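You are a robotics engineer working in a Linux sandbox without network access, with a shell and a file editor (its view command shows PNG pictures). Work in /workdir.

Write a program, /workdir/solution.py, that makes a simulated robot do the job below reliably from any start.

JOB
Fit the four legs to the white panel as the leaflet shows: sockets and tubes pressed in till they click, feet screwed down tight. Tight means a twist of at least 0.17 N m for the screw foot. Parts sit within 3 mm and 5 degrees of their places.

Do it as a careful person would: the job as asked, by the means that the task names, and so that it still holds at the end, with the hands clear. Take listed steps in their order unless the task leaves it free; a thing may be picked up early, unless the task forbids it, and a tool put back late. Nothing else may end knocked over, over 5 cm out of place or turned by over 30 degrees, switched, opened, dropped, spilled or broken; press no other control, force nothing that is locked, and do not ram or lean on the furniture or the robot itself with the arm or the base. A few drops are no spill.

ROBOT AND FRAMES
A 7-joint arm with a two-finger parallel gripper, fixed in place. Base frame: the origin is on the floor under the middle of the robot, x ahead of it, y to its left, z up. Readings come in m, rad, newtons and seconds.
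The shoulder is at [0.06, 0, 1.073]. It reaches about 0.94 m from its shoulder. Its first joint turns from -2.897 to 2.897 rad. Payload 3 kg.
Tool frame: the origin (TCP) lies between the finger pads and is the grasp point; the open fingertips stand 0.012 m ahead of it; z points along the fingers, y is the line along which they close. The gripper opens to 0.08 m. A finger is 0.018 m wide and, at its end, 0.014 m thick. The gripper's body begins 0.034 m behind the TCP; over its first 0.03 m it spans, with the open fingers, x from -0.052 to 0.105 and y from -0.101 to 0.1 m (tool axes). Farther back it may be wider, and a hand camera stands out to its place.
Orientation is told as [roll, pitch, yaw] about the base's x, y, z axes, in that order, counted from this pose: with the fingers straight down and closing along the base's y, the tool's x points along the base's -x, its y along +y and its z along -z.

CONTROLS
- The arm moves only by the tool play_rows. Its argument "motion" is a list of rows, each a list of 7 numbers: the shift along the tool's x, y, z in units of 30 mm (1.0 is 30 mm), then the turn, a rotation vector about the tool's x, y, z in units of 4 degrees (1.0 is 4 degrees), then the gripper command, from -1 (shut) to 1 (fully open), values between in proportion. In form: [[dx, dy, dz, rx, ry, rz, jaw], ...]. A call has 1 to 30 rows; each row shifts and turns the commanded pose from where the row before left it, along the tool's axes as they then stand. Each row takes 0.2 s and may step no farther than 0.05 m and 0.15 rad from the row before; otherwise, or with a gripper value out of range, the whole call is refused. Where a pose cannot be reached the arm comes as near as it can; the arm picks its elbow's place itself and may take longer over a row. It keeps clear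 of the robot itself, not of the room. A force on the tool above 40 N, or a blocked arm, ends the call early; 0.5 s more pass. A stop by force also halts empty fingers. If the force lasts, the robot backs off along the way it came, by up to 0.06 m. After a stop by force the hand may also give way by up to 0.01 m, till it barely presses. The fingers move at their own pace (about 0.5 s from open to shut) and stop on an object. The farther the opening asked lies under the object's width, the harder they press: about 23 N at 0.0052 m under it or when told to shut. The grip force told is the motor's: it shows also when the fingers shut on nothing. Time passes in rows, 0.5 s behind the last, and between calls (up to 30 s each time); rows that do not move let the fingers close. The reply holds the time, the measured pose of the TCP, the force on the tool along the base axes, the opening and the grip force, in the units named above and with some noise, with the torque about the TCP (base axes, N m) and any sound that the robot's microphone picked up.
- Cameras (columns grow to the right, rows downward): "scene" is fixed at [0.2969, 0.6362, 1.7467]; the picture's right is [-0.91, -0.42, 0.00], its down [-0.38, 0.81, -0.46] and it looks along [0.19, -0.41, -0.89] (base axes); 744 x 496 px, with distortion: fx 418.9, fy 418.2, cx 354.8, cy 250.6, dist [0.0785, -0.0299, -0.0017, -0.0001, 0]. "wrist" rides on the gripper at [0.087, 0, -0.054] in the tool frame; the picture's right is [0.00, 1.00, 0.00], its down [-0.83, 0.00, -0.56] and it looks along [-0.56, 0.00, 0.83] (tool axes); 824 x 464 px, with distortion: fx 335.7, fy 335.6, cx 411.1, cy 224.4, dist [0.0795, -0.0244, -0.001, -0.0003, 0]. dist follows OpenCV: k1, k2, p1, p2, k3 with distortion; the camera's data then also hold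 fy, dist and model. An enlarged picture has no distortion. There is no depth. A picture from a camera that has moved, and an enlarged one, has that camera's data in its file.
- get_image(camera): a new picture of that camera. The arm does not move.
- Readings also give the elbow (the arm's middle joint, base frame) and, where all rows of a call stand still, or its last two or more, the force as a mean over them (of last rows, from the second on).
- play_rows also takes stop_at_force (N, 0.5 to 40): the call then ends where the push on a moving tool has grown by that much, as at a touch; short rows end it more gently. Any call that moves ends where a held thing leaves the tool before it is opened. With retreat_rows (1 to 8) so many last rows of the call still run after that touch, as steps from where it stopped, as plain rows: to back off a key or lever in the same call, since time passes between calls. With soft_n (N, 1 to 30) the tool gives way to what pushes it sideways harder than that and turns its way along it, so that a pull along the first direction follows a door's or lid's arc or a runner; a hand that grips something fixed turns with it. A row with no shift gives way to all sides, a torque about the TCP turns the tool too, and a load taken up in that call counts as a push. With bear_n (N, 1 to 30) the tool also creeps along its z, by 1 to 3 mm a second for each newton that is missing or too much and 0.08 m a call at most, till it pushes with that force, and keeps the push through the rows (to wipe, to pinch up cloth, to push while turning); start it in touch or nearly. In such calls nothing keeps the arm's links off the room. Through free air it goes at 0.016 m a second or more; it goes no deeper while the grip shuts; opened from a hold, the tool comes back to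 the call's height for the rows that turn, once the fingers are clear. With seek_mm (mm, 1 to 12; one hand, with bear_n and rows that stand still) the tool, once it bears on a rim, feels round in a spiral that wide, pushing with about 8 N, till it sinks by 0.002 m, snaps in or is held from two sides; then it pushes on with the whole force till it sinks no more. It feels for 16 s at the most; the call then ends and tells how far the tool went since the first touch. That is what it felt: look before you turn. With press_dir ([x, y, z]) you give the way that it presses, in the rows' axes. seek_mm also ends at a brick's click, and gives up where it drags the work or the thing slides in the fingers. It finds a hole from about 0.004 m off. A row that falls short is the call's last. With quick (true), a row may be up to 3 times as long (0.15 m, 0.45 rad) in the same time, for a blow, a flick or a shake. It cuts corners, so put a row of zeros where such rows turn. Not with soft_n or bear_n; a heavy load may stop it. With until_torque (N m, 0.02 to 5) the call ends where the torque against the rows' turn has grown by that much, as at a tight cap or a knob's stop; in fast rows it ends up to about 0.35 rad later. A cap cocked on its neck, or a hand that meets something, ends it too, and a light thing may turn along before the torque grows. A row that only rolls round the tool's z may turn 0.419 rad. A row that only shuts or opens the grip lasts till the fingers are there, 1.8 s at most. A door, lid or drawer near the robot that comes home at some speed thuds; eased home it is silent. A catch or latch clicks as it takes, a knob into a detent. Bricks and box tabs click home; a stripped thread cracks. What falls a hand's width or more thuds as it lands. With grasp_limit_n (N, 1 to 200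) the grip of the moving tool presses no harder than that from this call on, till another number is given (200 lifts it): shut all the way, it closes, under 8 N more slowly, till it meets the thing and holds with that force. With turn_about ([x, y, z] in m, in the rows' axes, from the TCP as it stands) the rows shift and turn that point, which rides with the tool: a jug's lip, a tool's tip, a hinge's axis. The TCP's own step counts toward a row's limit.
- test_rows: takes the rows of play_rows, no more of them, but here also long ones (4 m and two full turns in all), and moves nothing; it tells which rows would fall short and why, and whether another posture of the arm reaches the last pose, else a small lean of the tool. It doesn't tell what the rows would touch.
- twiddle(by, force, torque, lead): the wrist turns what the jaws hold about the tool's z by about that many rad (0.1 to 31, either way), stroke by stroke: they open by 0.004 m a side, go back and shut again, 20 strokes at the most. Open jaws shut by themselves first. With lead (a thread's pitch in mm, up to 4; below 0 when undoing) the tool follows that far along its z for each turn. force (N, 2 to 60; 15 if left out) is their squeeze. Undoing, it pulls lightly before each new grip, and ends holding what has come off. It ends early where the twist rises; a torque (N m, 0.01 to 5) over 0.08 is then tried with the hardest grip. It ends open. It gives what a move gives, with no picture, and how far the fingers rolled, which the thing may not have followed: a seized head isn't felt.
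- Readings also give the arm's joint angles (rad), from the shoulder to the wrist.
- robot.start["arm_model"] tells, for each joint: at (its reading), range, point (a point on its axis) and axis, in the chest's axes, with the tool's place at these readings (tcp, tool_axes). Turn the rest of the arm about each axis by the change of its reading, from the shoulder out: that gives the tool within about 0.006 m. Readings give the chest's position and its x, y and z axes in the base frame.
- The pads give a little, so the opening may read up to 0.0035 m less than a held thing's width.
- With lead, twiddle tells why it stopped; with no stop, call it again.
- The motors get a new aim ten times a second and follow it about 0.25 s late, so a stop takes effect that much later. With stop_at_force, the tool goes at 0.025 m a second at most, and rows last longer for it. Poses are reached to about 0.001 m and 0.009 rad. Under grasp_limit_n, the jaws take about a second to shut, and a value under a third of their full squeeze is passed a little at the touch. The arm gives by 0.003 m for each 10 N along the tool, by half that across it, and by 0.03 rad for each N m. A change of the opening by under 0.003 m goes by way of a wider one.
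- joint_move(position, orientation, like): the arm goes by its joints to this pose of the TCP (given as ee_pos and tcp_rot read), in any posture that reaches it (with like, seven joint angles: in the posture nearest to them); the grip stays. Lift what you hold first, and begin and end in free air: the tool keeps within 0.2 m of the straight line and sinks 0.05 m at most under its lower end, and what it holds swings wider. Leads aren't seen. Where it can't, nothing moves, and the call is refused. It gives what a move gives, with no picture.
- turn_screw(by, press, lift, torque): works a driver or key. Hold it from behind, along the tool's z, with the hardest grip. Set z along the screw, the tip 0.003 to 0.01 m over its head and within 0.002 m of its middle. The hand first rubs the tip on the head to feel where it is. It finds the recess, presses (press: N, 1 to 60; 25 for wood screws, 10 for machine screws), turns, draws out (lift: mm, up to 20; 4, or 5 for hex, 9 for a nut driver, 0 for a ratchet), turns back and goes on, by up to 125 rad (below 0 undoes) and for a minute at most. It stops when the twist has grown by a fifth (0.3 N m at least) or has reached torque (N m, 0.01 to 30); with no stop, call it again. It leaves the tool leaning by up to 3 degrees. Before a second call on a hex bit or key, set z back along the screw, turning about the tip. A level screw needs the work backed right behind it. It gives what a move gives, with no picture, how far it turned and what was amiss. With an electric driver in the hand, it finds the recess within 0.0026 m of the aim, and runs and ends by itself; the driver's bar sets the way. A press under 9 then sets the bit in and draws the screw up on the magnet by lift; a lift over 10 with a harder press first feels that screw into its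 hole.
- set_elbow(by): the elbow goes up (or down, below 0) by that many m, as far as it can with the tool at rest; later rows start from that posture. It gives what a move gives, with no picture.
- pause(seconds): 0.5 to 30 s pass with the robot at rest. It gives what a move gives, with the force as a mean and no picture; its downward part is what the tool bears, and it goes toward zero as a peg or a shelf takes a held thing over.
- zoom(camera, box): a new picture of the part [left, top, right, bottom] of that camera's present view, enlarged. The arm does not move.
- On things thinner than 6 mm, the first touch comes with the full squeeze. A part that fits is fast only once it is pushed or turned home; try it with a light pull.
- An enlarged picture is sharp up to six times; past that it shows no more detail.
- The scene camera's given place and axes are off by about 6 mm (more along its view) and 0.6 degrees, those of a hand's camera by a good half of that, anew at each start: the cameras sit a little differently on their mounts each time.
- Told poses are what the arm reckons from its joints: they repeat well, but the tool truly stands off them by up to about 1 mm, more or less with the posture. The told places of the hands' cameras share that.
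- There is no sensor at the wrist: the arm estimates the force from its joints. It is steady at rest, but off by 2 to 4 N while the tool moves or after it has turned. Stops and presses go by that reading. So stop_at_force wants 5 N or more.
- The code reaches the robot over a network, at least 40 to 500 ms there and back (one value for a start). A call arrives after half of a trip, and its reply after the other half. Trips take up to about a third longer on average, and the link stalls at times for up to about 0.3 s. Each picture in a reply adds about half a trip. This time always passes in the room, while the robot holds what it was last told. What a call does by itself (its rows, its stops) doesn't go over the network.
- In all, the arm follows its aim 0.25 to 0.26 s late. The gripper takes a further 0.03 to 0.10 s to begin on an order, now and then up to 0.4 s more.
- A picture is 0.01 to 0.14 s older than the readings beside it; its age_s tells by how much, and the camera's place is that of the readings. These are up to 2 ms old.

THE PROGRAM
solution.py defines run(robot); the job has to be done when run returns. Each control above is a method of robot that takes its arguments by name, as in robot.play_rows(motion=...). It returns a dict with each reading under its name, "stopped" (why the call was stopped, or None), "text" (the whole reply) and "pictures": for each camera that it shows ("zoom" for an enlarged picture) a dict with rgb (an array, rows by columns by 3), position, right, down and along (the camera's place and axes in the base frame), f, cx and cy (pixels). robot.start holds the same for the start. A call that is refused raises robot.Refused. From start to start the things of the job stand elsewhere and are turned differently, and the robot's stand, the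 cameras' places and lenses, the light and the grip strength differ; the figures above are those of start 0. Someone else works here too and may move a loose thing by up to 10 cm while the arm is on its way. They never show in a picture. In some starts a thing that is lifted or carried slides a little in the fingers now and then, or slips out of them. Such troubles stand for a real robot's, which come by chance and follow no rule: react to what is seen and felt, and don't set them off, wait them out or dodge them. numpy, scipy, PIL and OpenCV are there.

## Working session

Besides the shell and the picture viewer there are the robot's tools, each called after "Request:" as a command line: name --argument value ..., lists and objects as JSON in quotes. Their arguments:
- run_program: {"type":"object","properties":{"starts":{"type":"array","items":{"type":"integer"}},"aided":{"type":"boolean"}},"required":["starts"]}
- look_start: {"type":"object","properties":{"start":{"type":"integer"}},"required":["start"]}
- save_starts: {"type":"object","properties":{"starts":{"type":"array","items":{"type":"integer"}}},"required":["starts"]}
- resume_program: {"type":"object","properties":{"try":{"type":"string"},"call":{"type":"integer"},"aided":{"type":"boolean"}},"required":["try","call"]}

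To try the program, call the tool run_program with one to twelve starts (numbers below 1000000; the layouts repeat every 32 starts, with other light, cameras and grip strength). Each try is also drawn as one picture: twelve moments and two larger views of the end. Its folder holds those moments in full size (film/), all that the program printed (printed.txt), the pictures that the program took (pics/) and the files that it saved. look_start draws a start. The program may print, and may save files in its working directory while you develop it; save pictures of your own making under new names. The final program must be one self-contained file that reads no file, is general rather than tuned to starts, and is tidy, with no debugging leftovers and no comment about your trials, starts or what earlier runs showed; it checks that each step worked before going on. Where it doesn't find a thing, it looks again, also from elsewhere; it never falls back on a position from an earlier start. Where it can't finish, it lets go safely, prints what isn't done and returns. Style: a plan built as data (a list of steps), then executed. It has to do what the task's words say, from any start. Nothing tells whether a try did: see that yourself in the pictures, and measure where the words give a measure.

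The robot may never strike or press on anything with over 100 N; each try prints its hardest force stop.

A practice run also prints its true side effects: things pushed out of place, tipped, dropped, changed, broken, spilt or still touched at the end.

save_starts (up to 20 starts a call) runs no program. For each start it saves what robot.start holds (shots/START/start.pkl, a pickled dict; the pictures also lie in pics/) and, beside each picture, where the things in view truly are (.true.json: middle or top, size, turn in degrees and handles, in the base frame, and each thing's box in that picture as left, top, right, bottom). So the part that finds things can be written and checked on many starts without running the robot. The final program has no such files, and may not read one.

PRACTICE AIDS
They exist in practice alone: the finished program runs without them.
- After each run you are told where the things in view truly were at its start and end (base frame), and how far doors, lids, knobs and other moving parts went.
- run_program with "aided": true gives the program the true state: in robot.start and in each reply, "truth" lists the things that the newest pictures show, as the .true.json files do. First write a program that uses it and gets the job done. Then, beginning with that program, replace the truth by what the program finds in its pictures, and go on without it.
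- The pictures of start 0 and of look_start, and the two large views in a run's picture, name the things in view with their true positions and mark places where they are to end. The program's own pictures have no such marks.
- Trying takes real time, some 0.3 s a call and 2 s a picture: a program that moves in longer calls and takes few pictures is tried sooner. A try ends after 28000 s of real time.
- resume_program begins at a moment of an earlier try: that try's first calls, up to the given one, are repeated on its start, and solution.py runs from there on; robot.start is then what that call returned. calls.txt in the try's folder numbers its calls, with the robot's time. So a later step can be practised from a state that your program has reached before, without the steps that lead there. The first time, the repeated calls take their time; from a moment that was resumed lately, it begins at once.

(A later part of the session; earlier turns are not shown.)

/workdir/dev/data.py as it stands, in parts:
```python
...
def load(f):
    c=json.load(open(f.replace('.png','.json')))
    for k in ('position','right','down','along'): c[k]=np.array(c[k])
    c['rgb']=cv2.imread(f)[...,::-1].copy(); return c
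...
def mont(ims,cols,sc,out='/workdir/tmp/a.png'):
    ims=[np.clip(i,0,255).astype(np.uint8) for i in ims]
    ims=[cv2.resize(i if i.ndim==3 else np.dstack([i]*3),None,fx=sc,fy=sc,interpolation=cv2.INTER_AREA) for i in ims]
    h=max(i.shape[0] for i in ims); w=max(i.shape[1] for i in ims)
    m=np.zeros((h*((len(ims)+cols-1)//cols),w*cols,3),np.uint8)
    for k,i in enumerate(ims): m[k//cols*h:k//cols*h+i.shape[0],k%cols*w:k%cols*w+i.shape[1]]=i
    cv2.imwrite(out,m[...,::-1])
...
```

View /workdir/runs/083_start1030/film.png

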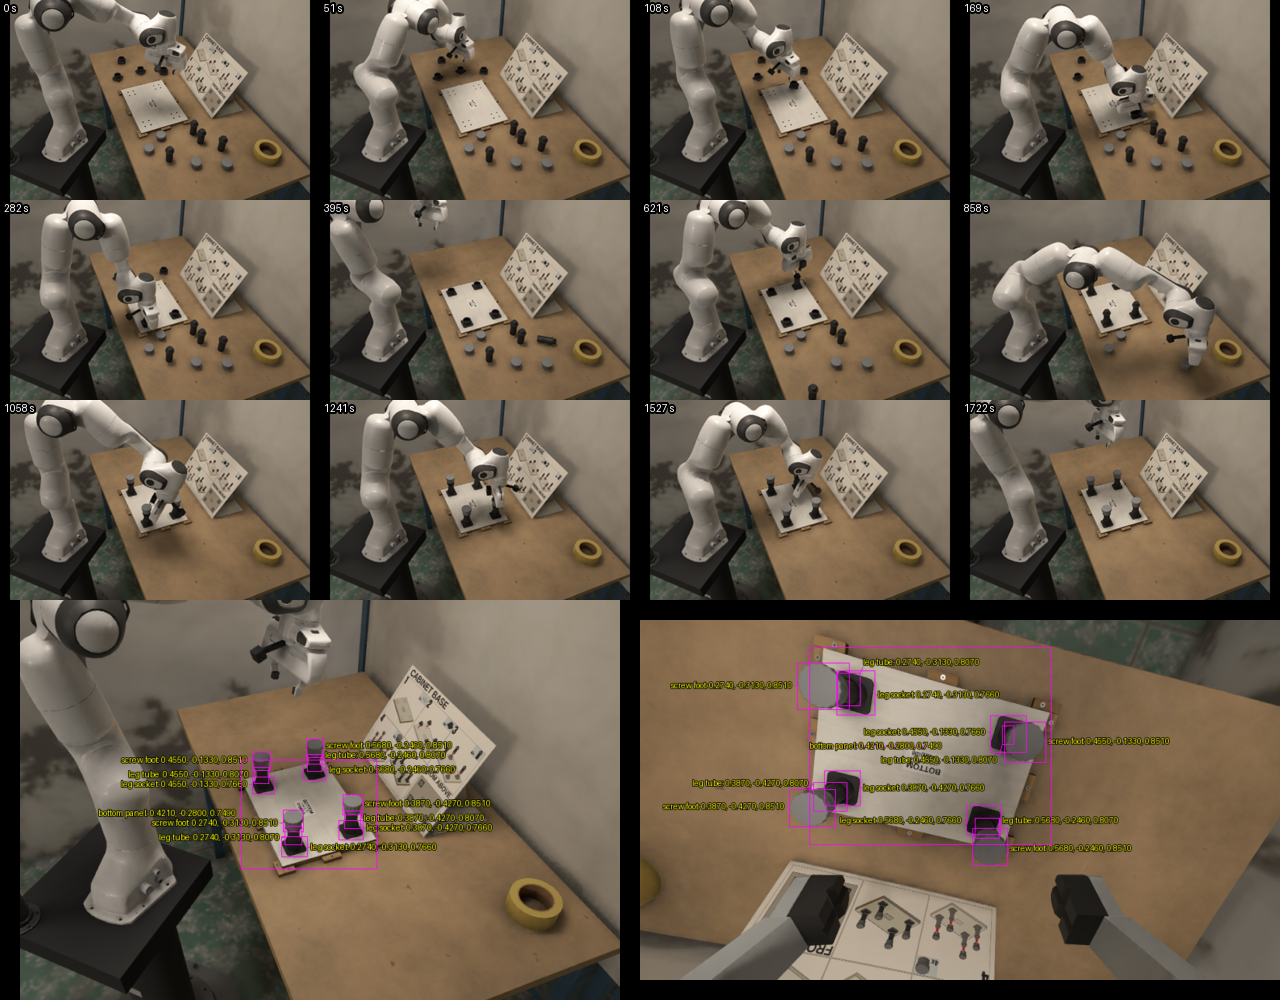

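Request:
run_program --starts '[1039,1040,1041,1042,1043,1044,1045,1046,1047,1048]'

```text
start 1039: the program ran to its end; ended at 1354 s after 628 calls; force stops 0; side effects: none; picture: runs/084_start1039/film.png
truly, at the start (base frame, m): leg socket middle [0.401, 0.365, 0.758], turned -93.0 degrees; leg tube middle [0.395, -0.243, 0.784], turned -176.0 degrees; screw foot middle [0.474, -0.2, 0.756], turned -115.0 degrees; leg socket middle [0.682, 0.458, 0.758], turned 146.0 degrees; leg tube middle [0.653, -0.351, 0.784], turned 80.0 degrees; screw foot middle [0.367, -0.381, 0.756], turned 47.0 degrees; leg socket middle [0.371, 0.145, 0.758], turned -86.0 degrees; leg tube middle [0.371, -0.063, 0.784], turned 145.0 degrees; screw foot middle [0.453, -0.414, 0.756], turned -87.0 degrees; leg socket middle [0.49, 0.503, 0.758], turned -26.0 degrees; leg tube middle [0.643, -0.261, 0.784], turned 81.0 degrees; screw foot middle [0.776, -0.212, 0.756], turned 100.0 degrees
truly, at the end (base frame, m): leg socket middle [0.626, 0.178, 0.766], turned 0.0 degrees; leg tube middle [0.625, -0.078, 0.807], turned -22.0 degrees; screw foot middle [0.465, -0.078, 0.851], turned -36.0 degrees; leg socket middle [0.465, -0.078, 0.766], turned -91.0 degrees; leg tube middle [0.626, 0.178, 0.807], turned 45.0 degrees; screw foot middle [0.625, -0.078, 0.851], turned -147.0 degrees; leg socket middle [0.466, 0.178, 0.766], turned -91.0 degrees; leg tube middle [0.465, -0.078, 0.807], turned -162.0 degrees; screw foot middle [0.466, 0.178, 0.851], turned -93.0 degrees; leg socket middle [0.625, -0.078, 0.766], turned -1.0 degrees; leg tube middle [0.466, 0.178, 0.807], turned 60.0 degrees; screw foot middle [0.626, 0.178, 0.851], turned 32.0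 degrees; bottom panel middle [0.545, 0.05, 0.749], turned -90.0 degrees
press in tube 1: the tube slipped out of the fingers
All four legs are fitted. Joints that sprang and were pressed home again: 4

start 1040: the program ran to its end; ended at 1343 s after 641 calls; force stops 0; side effects: none; picture: runs/084_start1040/film.png
truly, at the start (base frame, m): leg socket middle [0.706, 0.481, 0.758], turned -172.0 degrees; leg tube middle [0.451, -0.029, 0.784], turned -139.0 degrees; screw foot middle [0.526, -0.269, 0.756], turned -16.0 degrees; leg socket middle [0.549, 0.432, 0.758], turned -69.0 degrees; leg tube middle [0.653, -0.422, 0.784], turned -99.0 degrees; screw foot middle [0.831, -0.364, 0.756], turned 129.0 degrees; leg socket middle [0.52, 0.266, 0.758], turned 42.0 degrees; leg tube middle [0.708, -0.293, 0.784], turned 129.0 degrees; screw foot middle [0.622, -0.286, 0.756], turned 2.0 degrees; leg socket middle [0.718, 0.249, 0.758], turned -18.0 degrees; leg tube middle [0.801, -0.487, 0.784], turned 68.0 degrees; screw foot middle [0.525, -0.486, 0.756], turned -51.0 degrees; bottom panel middle [0.646, 0.0, 0.749], turned -90.0 degrees
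truly, at the end (base frame, m): leg socket middle [0.565, 0.128, 0.766], turned 179.0 degrees; leg tube middle [0.725, -0.128, 0.807], turned -23.0 degrees; screw foot middle [0.725, -0.128, 0.851], turned 122.0 degrees; leg socket middle [0.725, -0.128, 0.766], turned -1.0 degrees; leg tube middle [0.725, 0.128, 0.807], turned -156.0 degrees; screw foot middle [0.565, -0.128, 0.851], turned 150.0 degrees; leg socket middle [0.725, 0.128, 0.766], turned -91.0 degrees; leg tube middle [0.565, 0.128, 0.807], turned 103.0 degrees; screw foot middle [0.565, 0.128, 0.851], turned -12.0 degrees; leg socket middle [0.565, -0.128, 0.766], turned -1.0 degrees; leg tube middle [0.565, -0.128, 0.807], turned 107.0 degrees; screw foot middle [0.725, 0.128, 0.851], turned -96.0 degrees; bottom panel middle [0.645, 0.0, 0.749], turned -90.0 degrees
All four legs are fitted. Joints that sprang and were pressed home again: 4

start 1041: the program ran to its end; ended at 1288 s after 694 calls; force stops 0; side effects: none; picture: runs/084_start1041/film.png
truly, at the start (base frame, m): leg socket middle [0.422, 0.357, 0.758], turned 71.0 degrees; leg tube middle [0.689, -0.184, 0.784], turned 74.0 degrees; screw foot middle [0.423, -0.385, 0.756], turned 13.0 degrees; leg socket middle [0.46, 0.457, 0.758], turned 126.0 degrees; leg tube middle [0.443, -0.166, 0.784], turned 162.0 degrees; screw foot middle [0.365, -0.245, 0.756], turned 65.0 degrees; leg socket middle [0.539, 0.621, 0.758], turned -85.0 degrees; leg tube middle [0.583, -0.151, 0.784], turned -91.0 degrees; screw foot middle [0.369, -0.08, 0.756], turned -25.0 degrees; leg socket middle [0.57, 0.364, 0.758], turned -51.0 degrees; leg tube middle [0.53, -0.259, 0.784], turned -101.0 degrees; screw foot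 middle [0.654, -0.265, 0.756], turned -55.0 degrees; bottom panel middle [0.546, 0.1, 0.749], turned -90.0 degrees
truly, at the end (base frame, m): leg socket middle [0.627, 0.228, 0.766], turned 179.0 degrees; leg tube middle [0.627, -0.028, 0.807], turned -165.0 degrees; screw foot middle [0.467, 0.229, 0.851], turned 11.0 degrees; leg socket middle [0.467, -0.027, 0.766], turned 89.0 degrees; leg tube middle [0.467, -0.027, 0.807], turned -134.0 degrees; screw foot middle [0.627, -0.028, 0.851], turned -146.0 degrees; leg socket middle [0.467, 0.229, 0.766], turned 179.0 degrees; leg tube middle [0.627, 0.228, 0.807], turned -140.0 degrees; screw foot middle [0.467, -0.027, 0.851], turned 9.0 degrees; leg socket middle [0.627, -0.028, 0.766], turned -1.0 degrees; leg tube middle [0.467, 0.229, 0.807], turned -122.0 degrees; screw foot middle [0.627, 0.228, 0.851], turned -84.0 degrees; bottom panel middle [0.547, 0.101, 0.749], turned -90.0 degrees
press in socket 3: the socket slipped out of the fingers
screw down foot 3: the arm stopped on its way (stopped in row 22: the held thing left the tool; the commanded pose is now the measured one)
All four legs are fitted. Joints that sprang and were pressed home again: 6

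start 1042: the program ran to its end; ended at 1100 s after 586 calls; force stops 0; side effects: none; picture: runs/084_start1042/film.png
truly, at the start (base frame, m): leg socket middle [0.372, -0.079, 0.758], turned 92.0 degrees; leg tube middle [0.629, -0.527, 0.784], turned -19.0 degrees; screw foot middle [0.53, -0.264, 0.756], turned 11.0 degrees; leg socket middle [0.482, 0.311, 0.758], turned -58.0 degrees; leg tube middle [0.517, -0.338, 0.784], turned 125.0 degrees; screw foot middle [0.696, -0.301, 0.756], turned 90.0 degrees; leg socket middle [0.604, 0.26, 0.758], turned -6.0 degrees; leg tube middle [0.785, -0.275, 0.784], turned 32.0 degrees; screw foot middle [0.463, -0.509, 0.756], turned -89.0 degrees; leg socket middle [0.632, 0.352, 0.758], turned -175.0 degrees; leg tube middle [0.386, -0.355, 0.784], turned 170.0 degrees; screw foot middle [0.596, -0.406, 0.756], turned -52.0 degrees; bottom panel middle [0.546, 0.0, 0.749], turned -90.0 degrees
truly, at the end (base frame, m): leg socket middle [0.466, 0.128, 0.766], turned 89.0 degrees; leg tube middle [0.626, 0.127, 0.807], turned -65.0 degrees; screw foot middle [0.465, -0.128, 0.851], turned 80.0 degrees; leg socket middle [0.626, 0.127, 0.766], turned 179.0 degrees; leg tube middle [0.465, -0.128, 0.807], turned -154.0 degrees; screw foot middle [0.625, -0.129, 0.851], turned -137.0 degrees; leg socket middle [0.465, -0.128, 0.766], turned -1.0 degrees; leg tube middle [0.625, -0.129, 0.807], turned 160.0 degrees; screw foot middle [0.466, 0.128, 0.851], turned -80.0 degrees; leg socket middle [0.625, -0.129, 0.766], turned -91.0 degrees; leg tube middle [0.466, 0.128, 0.807], turned 168.0 degrees; screw foot middle [0.626, 0.127, 0.851], turned -106.0 degrees; bottom panel middle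 [0.546, 0.0, 0.749], turned -90.0 degrees
All four legs are fitted. Joints that sprang and were pressed home again: 4

start 1043: the program ran to its end; ended at 1140 s after 594 calls; force stops 0; side effects: none; picture: runs/084_start1043/film.png
truly, at the start (base frame, m): leg socket middle [0.473, 0.494, 0.758], turned 10.0 degrees; leg tube middle [0.573, -0.058, 0.784], turned -138.0 degrees; screw foot middle [0.527, -0.154, 0.756], turned -134.0 degrees; leg socket middle [0.374, 0.483, 0.758], turned 102.0 degrees; leg tube middle [0.382, -0.079, 0.784], turned 1.0 degrees; screw foot middle [0.344, -0.208, 0.756], turned 7.0 degrees; leg socket middle [0.556, 0.595, 0.758], turned 32.0 degrees; leg tube middle [0.61, -0.148, 0.784], turned 38.0 degrees; screw foot middle [0.443, -0.16, 0.756], turned 57.0 degrees; leg socket middle [0.559, 0.468, 0.758], turned -31.0 degrees; leg tube middle [0.419, -0.297, 0.784], turned -139.0 degrees; screw foot middle [0.545, -0.322, 0.756], turned 141.0 degrees; bottom panel middle [0.496, 0.2, 0.749], turned -90.0 degrees
truly, at the end (base frame, m): leg socket middle [0.416, 0.072, 0.766], turned 89.0 degrees; leg tube middle [0.416, 0.328, 0.807], turned 176.0 degrees; screw foot middle [0.416, 0.328, 0.851], turned -169.0 degrees; leg socket middle [0.416, 0.328, 0.766], turned 89.0 degrees; leg tube middle [0.416, 0.072, 0.807], turned 56.0 degrees; screw foot middle [0.416, 0.072, 0.851], turned 83.0 degrees; leg socket middle [0.576, 0.072, 0.766], turned -91.0 degrees; leg tube middle [0.576, 0.328, 0.807], turned -18.0 degrees; screw foot middle [0.576, 0.072, 0.851], turned -163.0 degrees; leg socket middle [0.576, 0.328, 0.766], turned 89.0 degrees; leg tube middle [0.576, 0.072, 0.807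], turned 12.0 degrees; screw foot middle [0.576, 0.328, 0.851], turned 105.0 degrees; bottom panel middle [0.496, 0.2, 0.749], turned -90.0 degrees
press in socket 2: the socket slipped out of the fingers
All four legs are fitted. Joints that sprang and were pressed home again: 4

start 1044: the program ran to its end; ended at 1190 s after 605 calls; force stops 0; side effects: none; picture: runs/084_start1044/film.png
truly, at the start (base frame, m): leg socket middle [0.656, 0.472, 0.758], turned 125.0 degrees; leg tube middle [0.891, -0.157, 0.784], turned -86.0 degrees; screw foot middle [0.442, -0.051, 0.756], turned 122.0 degrees; leg socket middle [0.64, 0.607, 0.758], turned -48.0 degrees; leg tube middle [0.588, -0.2, 0.784], turned -104.0 degrees; screw foot middle [0.736, -0.047, 0.756], turned 152.0 degrees; leg socket middle [0.528, 0.458, 0.758], turned 117.0 degrees; leg tube middle [0.739, -0.265, 0.784], turned 21.0 degrees; screw foot middle [0.606, -0.072, 0.756], turned -123.0 degrees; leg socket middle [0.434, 0.514, 0.758], turned -50.0 degrees; leg tube middle [0.688, -0.191, 0.784], turned -28.0 degrees; screw foot middle [0.388, 0.153, 0.756], turned -128.0 degrees; bottom panel middle [0.596, 0.2, 0.749], turned -90.0 degrees
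truly, at the end (base frame, m): leg socket middle [0.675, 0.071, 0.766], turned 179.0 degrees; leg tube middle [0.515, 0.071, 0.807], turned -5.0 degrees; screw foot middle [0.515, 0.071, 0.851], turned 138.0 degrees; leg socket middle [0.516, 0.327, 0.766], turned -91.0 degrees; leg tube middle [0.676, 0.327, 0.807], turned -149.0 degrees; screw foot middle [0.516, 0.327, 0.851], turned 49.0 degrees; leg socket middle [0.676, 0.327, 0.766], turned -91.0 degrees; leg tube middle [0.516, 0.327, 0.807], turned 1.0 degrees; screw foot middle [0.676, 0.327, 0.851], turned 175.0 degrees; leg socket middle [0.515, 0.071, 0.766], turned -1.0 degrees; leg tube middle [0.675, 0.071, 0.807], turned 93.0 degrees; screw foot middle [0.675, 0.071, 0.851], turned -43.0 degrees; bottom panel middle [0.595, 0.199, 0.749], turned -90.0 degrees
press in socket 3: the parts are no longer where they were
All four legs are fitted. Joints that sprang and were pressed home again: 4

start 1045: the program ran to its end; ended at 1134 s after 579 calls; force stops 0; side effects: none; picture: runs/084_start1045/film.png
truly, at the start (base frame, m): leg socket middle [0.601, 0.558, 0.758], turned -55.0 degrees; leg tube middle [0.463, -0.075, 0.784], turned 106.0 degrees; screw foot middle [0.487, -0.315, 0.756], turned 15.0 degrees; leg socket middle [0.502, 0.475, 0.758], turned -143.0 degrees; leg tube middle [0.655, -0.243, 0.784], turned -73.0 degrees; screw foot middle [0.382, -0.048, 0.756], turned -16.0 degrees; leg socket middle [0.51, 0.672, 0.758], turned -100.0 degrees; leg tube middle [0.717, 0.081, 0.784], turned -76.0 degrees; screw foot middle [0.433, -0.197, 0.756], turned -64.0 degrees; leg socket middle [0.636, 0.462, 0.758], turned 12.0 degrees; leg tube middle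 [0.669, -0.069, 0.784], turned 165.0 degrees; screw foot middle [0.773, -0.168, 0.756], turned -14.0 degrees; bottom panel middle [0.546, 0.2, 0.749], turned -90.0 degrees
truly, at the end (base frame, m): leg socket middle [0.465, 0.072, 0.766], turned -1.0 degrees; leg tube middle [0.465, 0.072, 0.807], turned 163.0 degrees; screw foot middle [0.466, 0.328, 0.851], turned 7.0 degrees; leg socket middle [0.625, 0.071, 0.766], turned 179.0 degrees; leg tube middle [0.466, 0.328, 0.807], turned -93.0 degrees; screw foot middle [0.465, 0.072, 0.851], turned 13.0 degrees; leg socket middle [0.466, 0.328, 0.766], turned 179.0 degrees; leg tube middle [0.626, 0.327, 0.807], turned -154.0 degrees; screw foot middle [0.625, 0.071, 0.851], turned 73.0 degrees; leg socket middle [0.626, 0.327, 0.766], turned 179.0 degrees; leg tube middle [0.625, 0.071, 0.807], turned -70.0 degrees; screw foot middle [0.626, 0.327, 0.851], turned -81.0 degrees; bottom panel middle [0.545, 0.2, 0.749], turned -90.0 degrees
All four legs are fitted. Joints that sprang and were pressed home again: 4

start 1046: the program ran to its end; ended at 1241 s after 584 calls; force stops 0; side effects: none; picture: runs/084_start1046/film.png
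truly, at the start (base frame, m): leg socket middle [0.399, 0.272, 0.758], turned 9.0 degrees; leg tube middle [0.402, -0.26, 0.784], turned -16.0 degrees; screw foot middle [0.671, -0.429, 0.756], turned 6.0 degrees; leg socket middle [0.516, 0.371, 0.758], turned 90.0 degrees; leg tube middle [0.477, -0.493, 0.784], turned -143.0 degrees; screw foot middle [0.444, -0.331, 0.756], turned 106.0 degrees; leg socket middle [0.636, 0.26, 0.758], turned -119.0 degrees; leg tube middle [0.493, -0.246, 0.784], turned 125.0 degrees; screw foot middle [0.576, -0.397, 0.756], turned 130.0 degrees; leg socket middle [0.462, 0.477, 0.758], turned 57.0 degrees; leg tube middle [0.585, -0.249, 0.784], turned 48.0 degrees; screw foot middle [0.749, -0.442, 0.756], turned 60.0 degrees
truly, at the end (base frame, m): leg socket middle [0.466, 0.128, 0.766], turned -1.0 degrees; leg tube middle [0.466, -0.128, 0.807], turned 59.0 degrees; screw foot middle [0.626, 0.128, 0.851], turned -43.0 degrees; leg socket middle [0.626, 0.128, 0.766], turned 0.0 degrees; leg tube middle [0.466, 0.128, 0.807], turned -133.0 degrees; screw foot middle [0.626, -0.128, 0.851], turned -106.0 degrees; leg socket middle [0.466, -0.128, 0.766], turned 89.0 degrees; leg tube middle [0.626, 0.128, 0.807], turned 60.0 degrees; screw foot middle [0.466, 0.128, 0.851], turned 130.0 degrees; leg socket middle [0.626, -0.128, 0.766], turned 89.0 degrees; leg tube middle [0.626, -0.128, 0.807], turned -169.0 degrees; screw foot middle [0.466, -0.128, 0.851], turned 140.0 degrees; bottom panel middle [0.546, 0.0, 0.749], turned -90.0 degrees
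All four legs are fitted. Joints that sprang and were pressed home again: 5

start 1047: the program ran to its end; ended at 1386 s after 707 calls; force stops 0; side effects: none; picture: runs/084_start1047/film.png
truly, at the start (base frame, m): leg socket middle [0.523, 0.441, 0.758], turned 165.0 degrees; leg tube middle [0.571, -0.295, 0.784], turned -13.0 degrees; screw foot middle [0.536, -0.381, 0.756], turned 111.0 degrees; leg socket middle [0.642, 0.615, 0.758], turned -152.0 degrees; leg tube middle [0.727, -0.292, 0.784], turned -118.0 degrees; screw foot middle [0.735, -0.114, 0.756], turned -5.0 degrees; leg socket middle [0.64, 0.409, 0.758], turned -105.0 degrees; leg tube middle [0.868, -0.112, 0.784], turned -80.0 degrees; screw foot middle [0.554, -0.164, 0.756], turned 94.0 degrees; leg socket middle [0.504, 0.604, 0.758], turned 134.0 degrees; leg tube middle [0.454, -0.112, 0.784], turned 22.0 degrees; screw foot middle [0.538, -0.082, 0.756], turned -115.0 degrees; bottom panel middle [0.596, 0.15, 0.749], turned -90.0 degrees
truly, at the end (base frame, m): leg socket middle [0.515, 0.022, 0.766], turned 89.0 degrees; leg tube middle [0.516, 0.278, 0.807], turned -25.0 degrees; screw foot middle [0.516, 0.278, 0.851], turned 106.0 degrees; leg socket middle [0.516, 0.278, 0.766], turned 179.0 degrees; leg tube middle [0.676, 0.278, 0.807], turned -167.0 degrees; screw foot middle [0.676, 0.278, 0.851], turned -62.0 degrees; leg socket middle [0.676, 0.278, 0.766], turned -1.0 degrees; leg tube middle [0.515, 0.022, 0.807], turned -2.0 degrees; screw foot middle [0.675, 0.022, 0.851], turned -137.0 degrees; leg socket middle [0.675, 0.022, 0.766], turned 179.0 degrees; leg tube middle [0.675, 0.022, 0.807], turned 144.0 degrees; screw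 foot middle [0.515, 0.022, 0.851], turned -153.0 degrees; bottom panel middle [0.596, 0.15, 0.749], turned -90.0 degrees
press in socket 3: the socket slipped out of the fingers
screw down foot 1: the arm stopped on its way (stopped in row 19: the held thing left the tool; the commanded pose is now the measured one)
All four legs are fitted. Joints that sprang and were pressed home again: 4

start 1048: the program ran to its end; ended at 1561 s after 816 calls; force stops 0; side effects: none; picture: runs/084_start1048/film.png
truly, at the start (base frame, m): leg socket middle [0.792, 0.238, 0.758], turned 55.0 degrees; leg tube middle [0.494, -0.498, 0.784], turned 8.0 degrees; screw foot middle [0.436, -0.263, 0.756], turned -123.0 degrees; leg socket middle [0.47, 0.403, 0.758], turned -73.0 degrees; leg tube middle [0.692, -0.338, 0.784], turned -135.0 degrees; screw foot middle [0.466, -0.408, 0.756], turned -49.0 degrees; leg socket middle [0.514, 0.25, 0.758], turned -96.0 degrees; leg tube middle [0.834, -0.309, 0.784], turned -35.0 degrees; screw foot middle [0.585, -0.254, 0.756], turned -29.0 degrees; leg socket middle [0.688, 0.287, 0.758], turned -49.0 degrees; leg tube middle [0.768, -0.086, 0.784], turned -77.0 degrees; screw foot middle [0.752, -0.415, 0.756], turned 111.0 degrees; bottom panel middle [0.596, 0.0, 0.749], turned -90.0 degrees
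truly, at the end (base frame, m): leg socket middle [0.516, 0.128, 0.766], turned -1.0 degrees; leg tube middle [0.676, 0.128, 0.807], turned -37.0 degrees; screw foot middle [0.675, -0.128, 0.851], turned 20.0 degrees; leg socket middle [0.515, -0.128, 0.766], turned -91.0 degrees; leg tube middle [0.675, -0.128, 0.807], turned 11.0 degrees; screw foot middle [0.676, 0.128, 0.851], turned -107.0 degrees; leg socket middle [0.676, 0.128, 0.766], turned 89.0 degrees; leg tube middle [0.515, -0.128, 0.807], turned 48.0 degrees; screw foot middle [0.516, 0.128, 0.851], turned 13.0 degrees; leg socket middle [0.675, -0.128, 0.766], turned 89.0 degrees; leg tube middle [0.516, 0.128, 0.807], turned -121.0 degrees; screw foot middle [0.515, -0.128, 0.851], turned -173.0 degrees; bottom panel middle [0.596, 0.0, 0.749], turned -90.0 degrees
press in socket 1: the parts are no longer where they were
put on foot 3: the foot slipped out of the fingers
put on foot 3: the parts are no longer where they were
put on foot 3: the parts are no longer where they were
put on foot 3: the parts are no longer where they were
put on foot 3: the foot slipped out of the fingers
All four legs are fitted. Joints that sprang and were pressed home again: 4
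```

```bash
cd /workdir && sed -n 12,60p dev/data.py | cut -c1-220; grep get_image runs/084_start1048/calls.txt | awk '$2>600 && $2<1200 {printf "%s:%s ", $1, $2}'
```

```text
    d=f'/workdir/runs/{run}_start{n}'
    T,log=pickle.load(open(d+'/data.pkl','rb'))
    V=[View(load(f)) for f in sorted(glob.glob(d+'/pics/*wrist.png'))][-13:]
    Z=[View(load(f)) for f in sorted(glob.glob(d+'/pics/*zoom.png'))]
    if not os.path.exists(d+'/cal.pkl'): pickle.dump(calibrate(V[:10],find_panel(V[:1])),open(d+'/cal.pkl','wb'))
    m,panel,_=pickle.load(open(d+'/cal.pkl','rb'))
    for v in V+Z: v.set_mount(m)
    return T,V,Z,panel,m
def mont(ims,cols,sc,out='/workdir/tmp/a.png'):
    ims=[np.clip(i,0,255).astype(np.uint8) for i in ims]
    ims=[cv2.resize(i if i.ndim==3 else np.dstack([i]*3),None,fx=sc,fy=sc,interpolation=cv2.INTER_AREA) for i in ims]
    h=max(i.shape[0] for i in ims); w=max(i.shape[1] for i in ims)
    m=np.zeros((h*((len(ims)+cols-1)//cols),w*cols,3),np.uint8)
    for k,i in enumerate(ims): m[k//cols*h:k//cols*h+i.shape[0],k%cols*w:k%cols*w+i.shape[1]]=i
    cv2.imwrite(out,m[...,::-1])
def hand_of(v):
    c=v.picture; A=np.stack([c['right'],c['down'],c['along']],1)
    R=A@np.array([[0,1,0],[-0.8286,0,-0.5598],[-0.5598,0,0.8286]])
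    return pose_from(c['position']-R@[0.087,0,-0.054],R,0)
def ready(n,run='027'):
    T,V,Z,panel,m=start(n,run); b=bench_colour(V[:6],panel)
    for v in V+Z: v.hand=hand_of(v); v.width=0.08; v.bench=b; prepare(v,b)
    return T,V,Z,panel,m
def draw(v,things,im=None):
    im=np.clip(v.rgb*(0.5+0.5*v.free[...,None])*1.3,0,255).astype(np.uint8) if im is None else im
    for t in things:
        if v.depth(t.p)<0.02: continue
        for u in v.project(t.place(outline(t,v,3)[0])):
            if v.shows(u): im[int(round(u[1])),int(round(u[0]))]=(0,255,0)
    return im
import re
def nums(s): return [float(x) for x in re.findall(r'-?\d+\.?\d*(?:e-?\d+)?',s)]
def run_info(d):
    L=open(d+'/printed.txt').read().split('\n')
    v=nums([l for l in L if 'calibrated' in l][0].split('calibrated')[1]); m,panel=np.array(v[:6]),np.array(v[6:9])
    fs=sorted(glob.glob(d+'/pics/*wrist.png'),key=lambda f:int(os.path.basename(f).split('_')[0]))
    b=bench_colour([View(load(f),m) for f in fs[2:8]],panel)
    return m,panel,b,fs
def rview(f,m,b,w=0.08):
    v=View(load(f),m); v.hand=hand_of(v); v.width=w; return prepare(v,b)
def looks(d):
    d='/workdir/runs/'+d if not d.startswith('/') else d
    m,panel,b,fs=run_info(d); L=pickle.load(open(d+'/looks.pkl','rb'))
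    def get(t):
        k=int(np.argmin([abs(l[0]-t) for l in L])); v=View(load(fs[k+1]),m); v.hand=Pose(L[k][1],L[k][2],L[k][3]); v.width=L[k][4]; v.t=L[k][0]; return prepare(v,b)
    return get,panel,b,[l[0] for l in L]
def crop(v,part,half=90,reach=0.0015,size=None):
    im=draw(v,[part],np.clip((v.rgb/255)**0.7*300*(0.5+0.5*v.free[...,None]),0,255).astype(np.uint8))
    pts,nor,pix,n=edges(part,v,reach)
325:605.0 329:613.3 334:626.4 342:640.9 344:643.4 346:646.3 348:649.2 350:651.7 352:654.4 356:666.8 358:670.0 366:685.1 368:687.6 370:690.5 372:693.4 374:695.9 376:698.6 380:712.4 382:715.5 390:730.1 392:732.6 394:735.5 396:738.4 398:740.9 400:743.6 405:758.4 407:761.5 420:795.5 422:798.0 424:800.9 426:803.8 428:806.4 430:809.1 434:817.5 438:823.1 442:831.5 447:842.7 449:845.8 457:865.3 
```

```bash
cd /workdir && ls runs/084_start1048/pics | grep png | awk -F_ '$1>325 && $1<460' | tr '\n' ' '; cat > tmp/t21.py <<'E'
exec(open('/workdir/dev/data.py').read())
d='/workdir/runs/084_start1048/pics/'
fs=sorted(glob.glob(d+'*wrist.png'),key=lambda f:int(os.path.basename(f).split('_')[0]))
num=[int(os.path.basename(f).split('_')[0]) for f in fs]
want=[325,329,334,346,356,358,380,382,405,407,434,449]
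ims=[load(fs[int(np.argmin([abs(n-w) for n in num]))])['rgb']*1.3 for w in want]
mont(ims,3,0.6)
E
python tmp/t21.py
```

```text
329_wrist.png 338_wrist.png 340_wrist.png 353_wrist.png 355_wrist.png 357_wrist.png 359_wrist.png 361_wrist.png 363_wrist.png 367_wrist.png 372_wrist.png 376_wrist.png 381_wrist.png 390_wrist.png 392_wrist.png 394_wrist.png 396_wrist.png 398_wrist.png 400_wrist.png 404_wrist.png 407_wrist.png 415_wrist.png 417_wrist.png 419_wrist.png 421_wrist.png 423_wrist.png 425_wrist.png 430_wrist.png 432_wrist.png 440_wrist.png 442_wrist.png 444_wrist.png 446_wrist.png 448_wrist.png 450_wrist.png 456_wrist.png 458_wrist.png 
```

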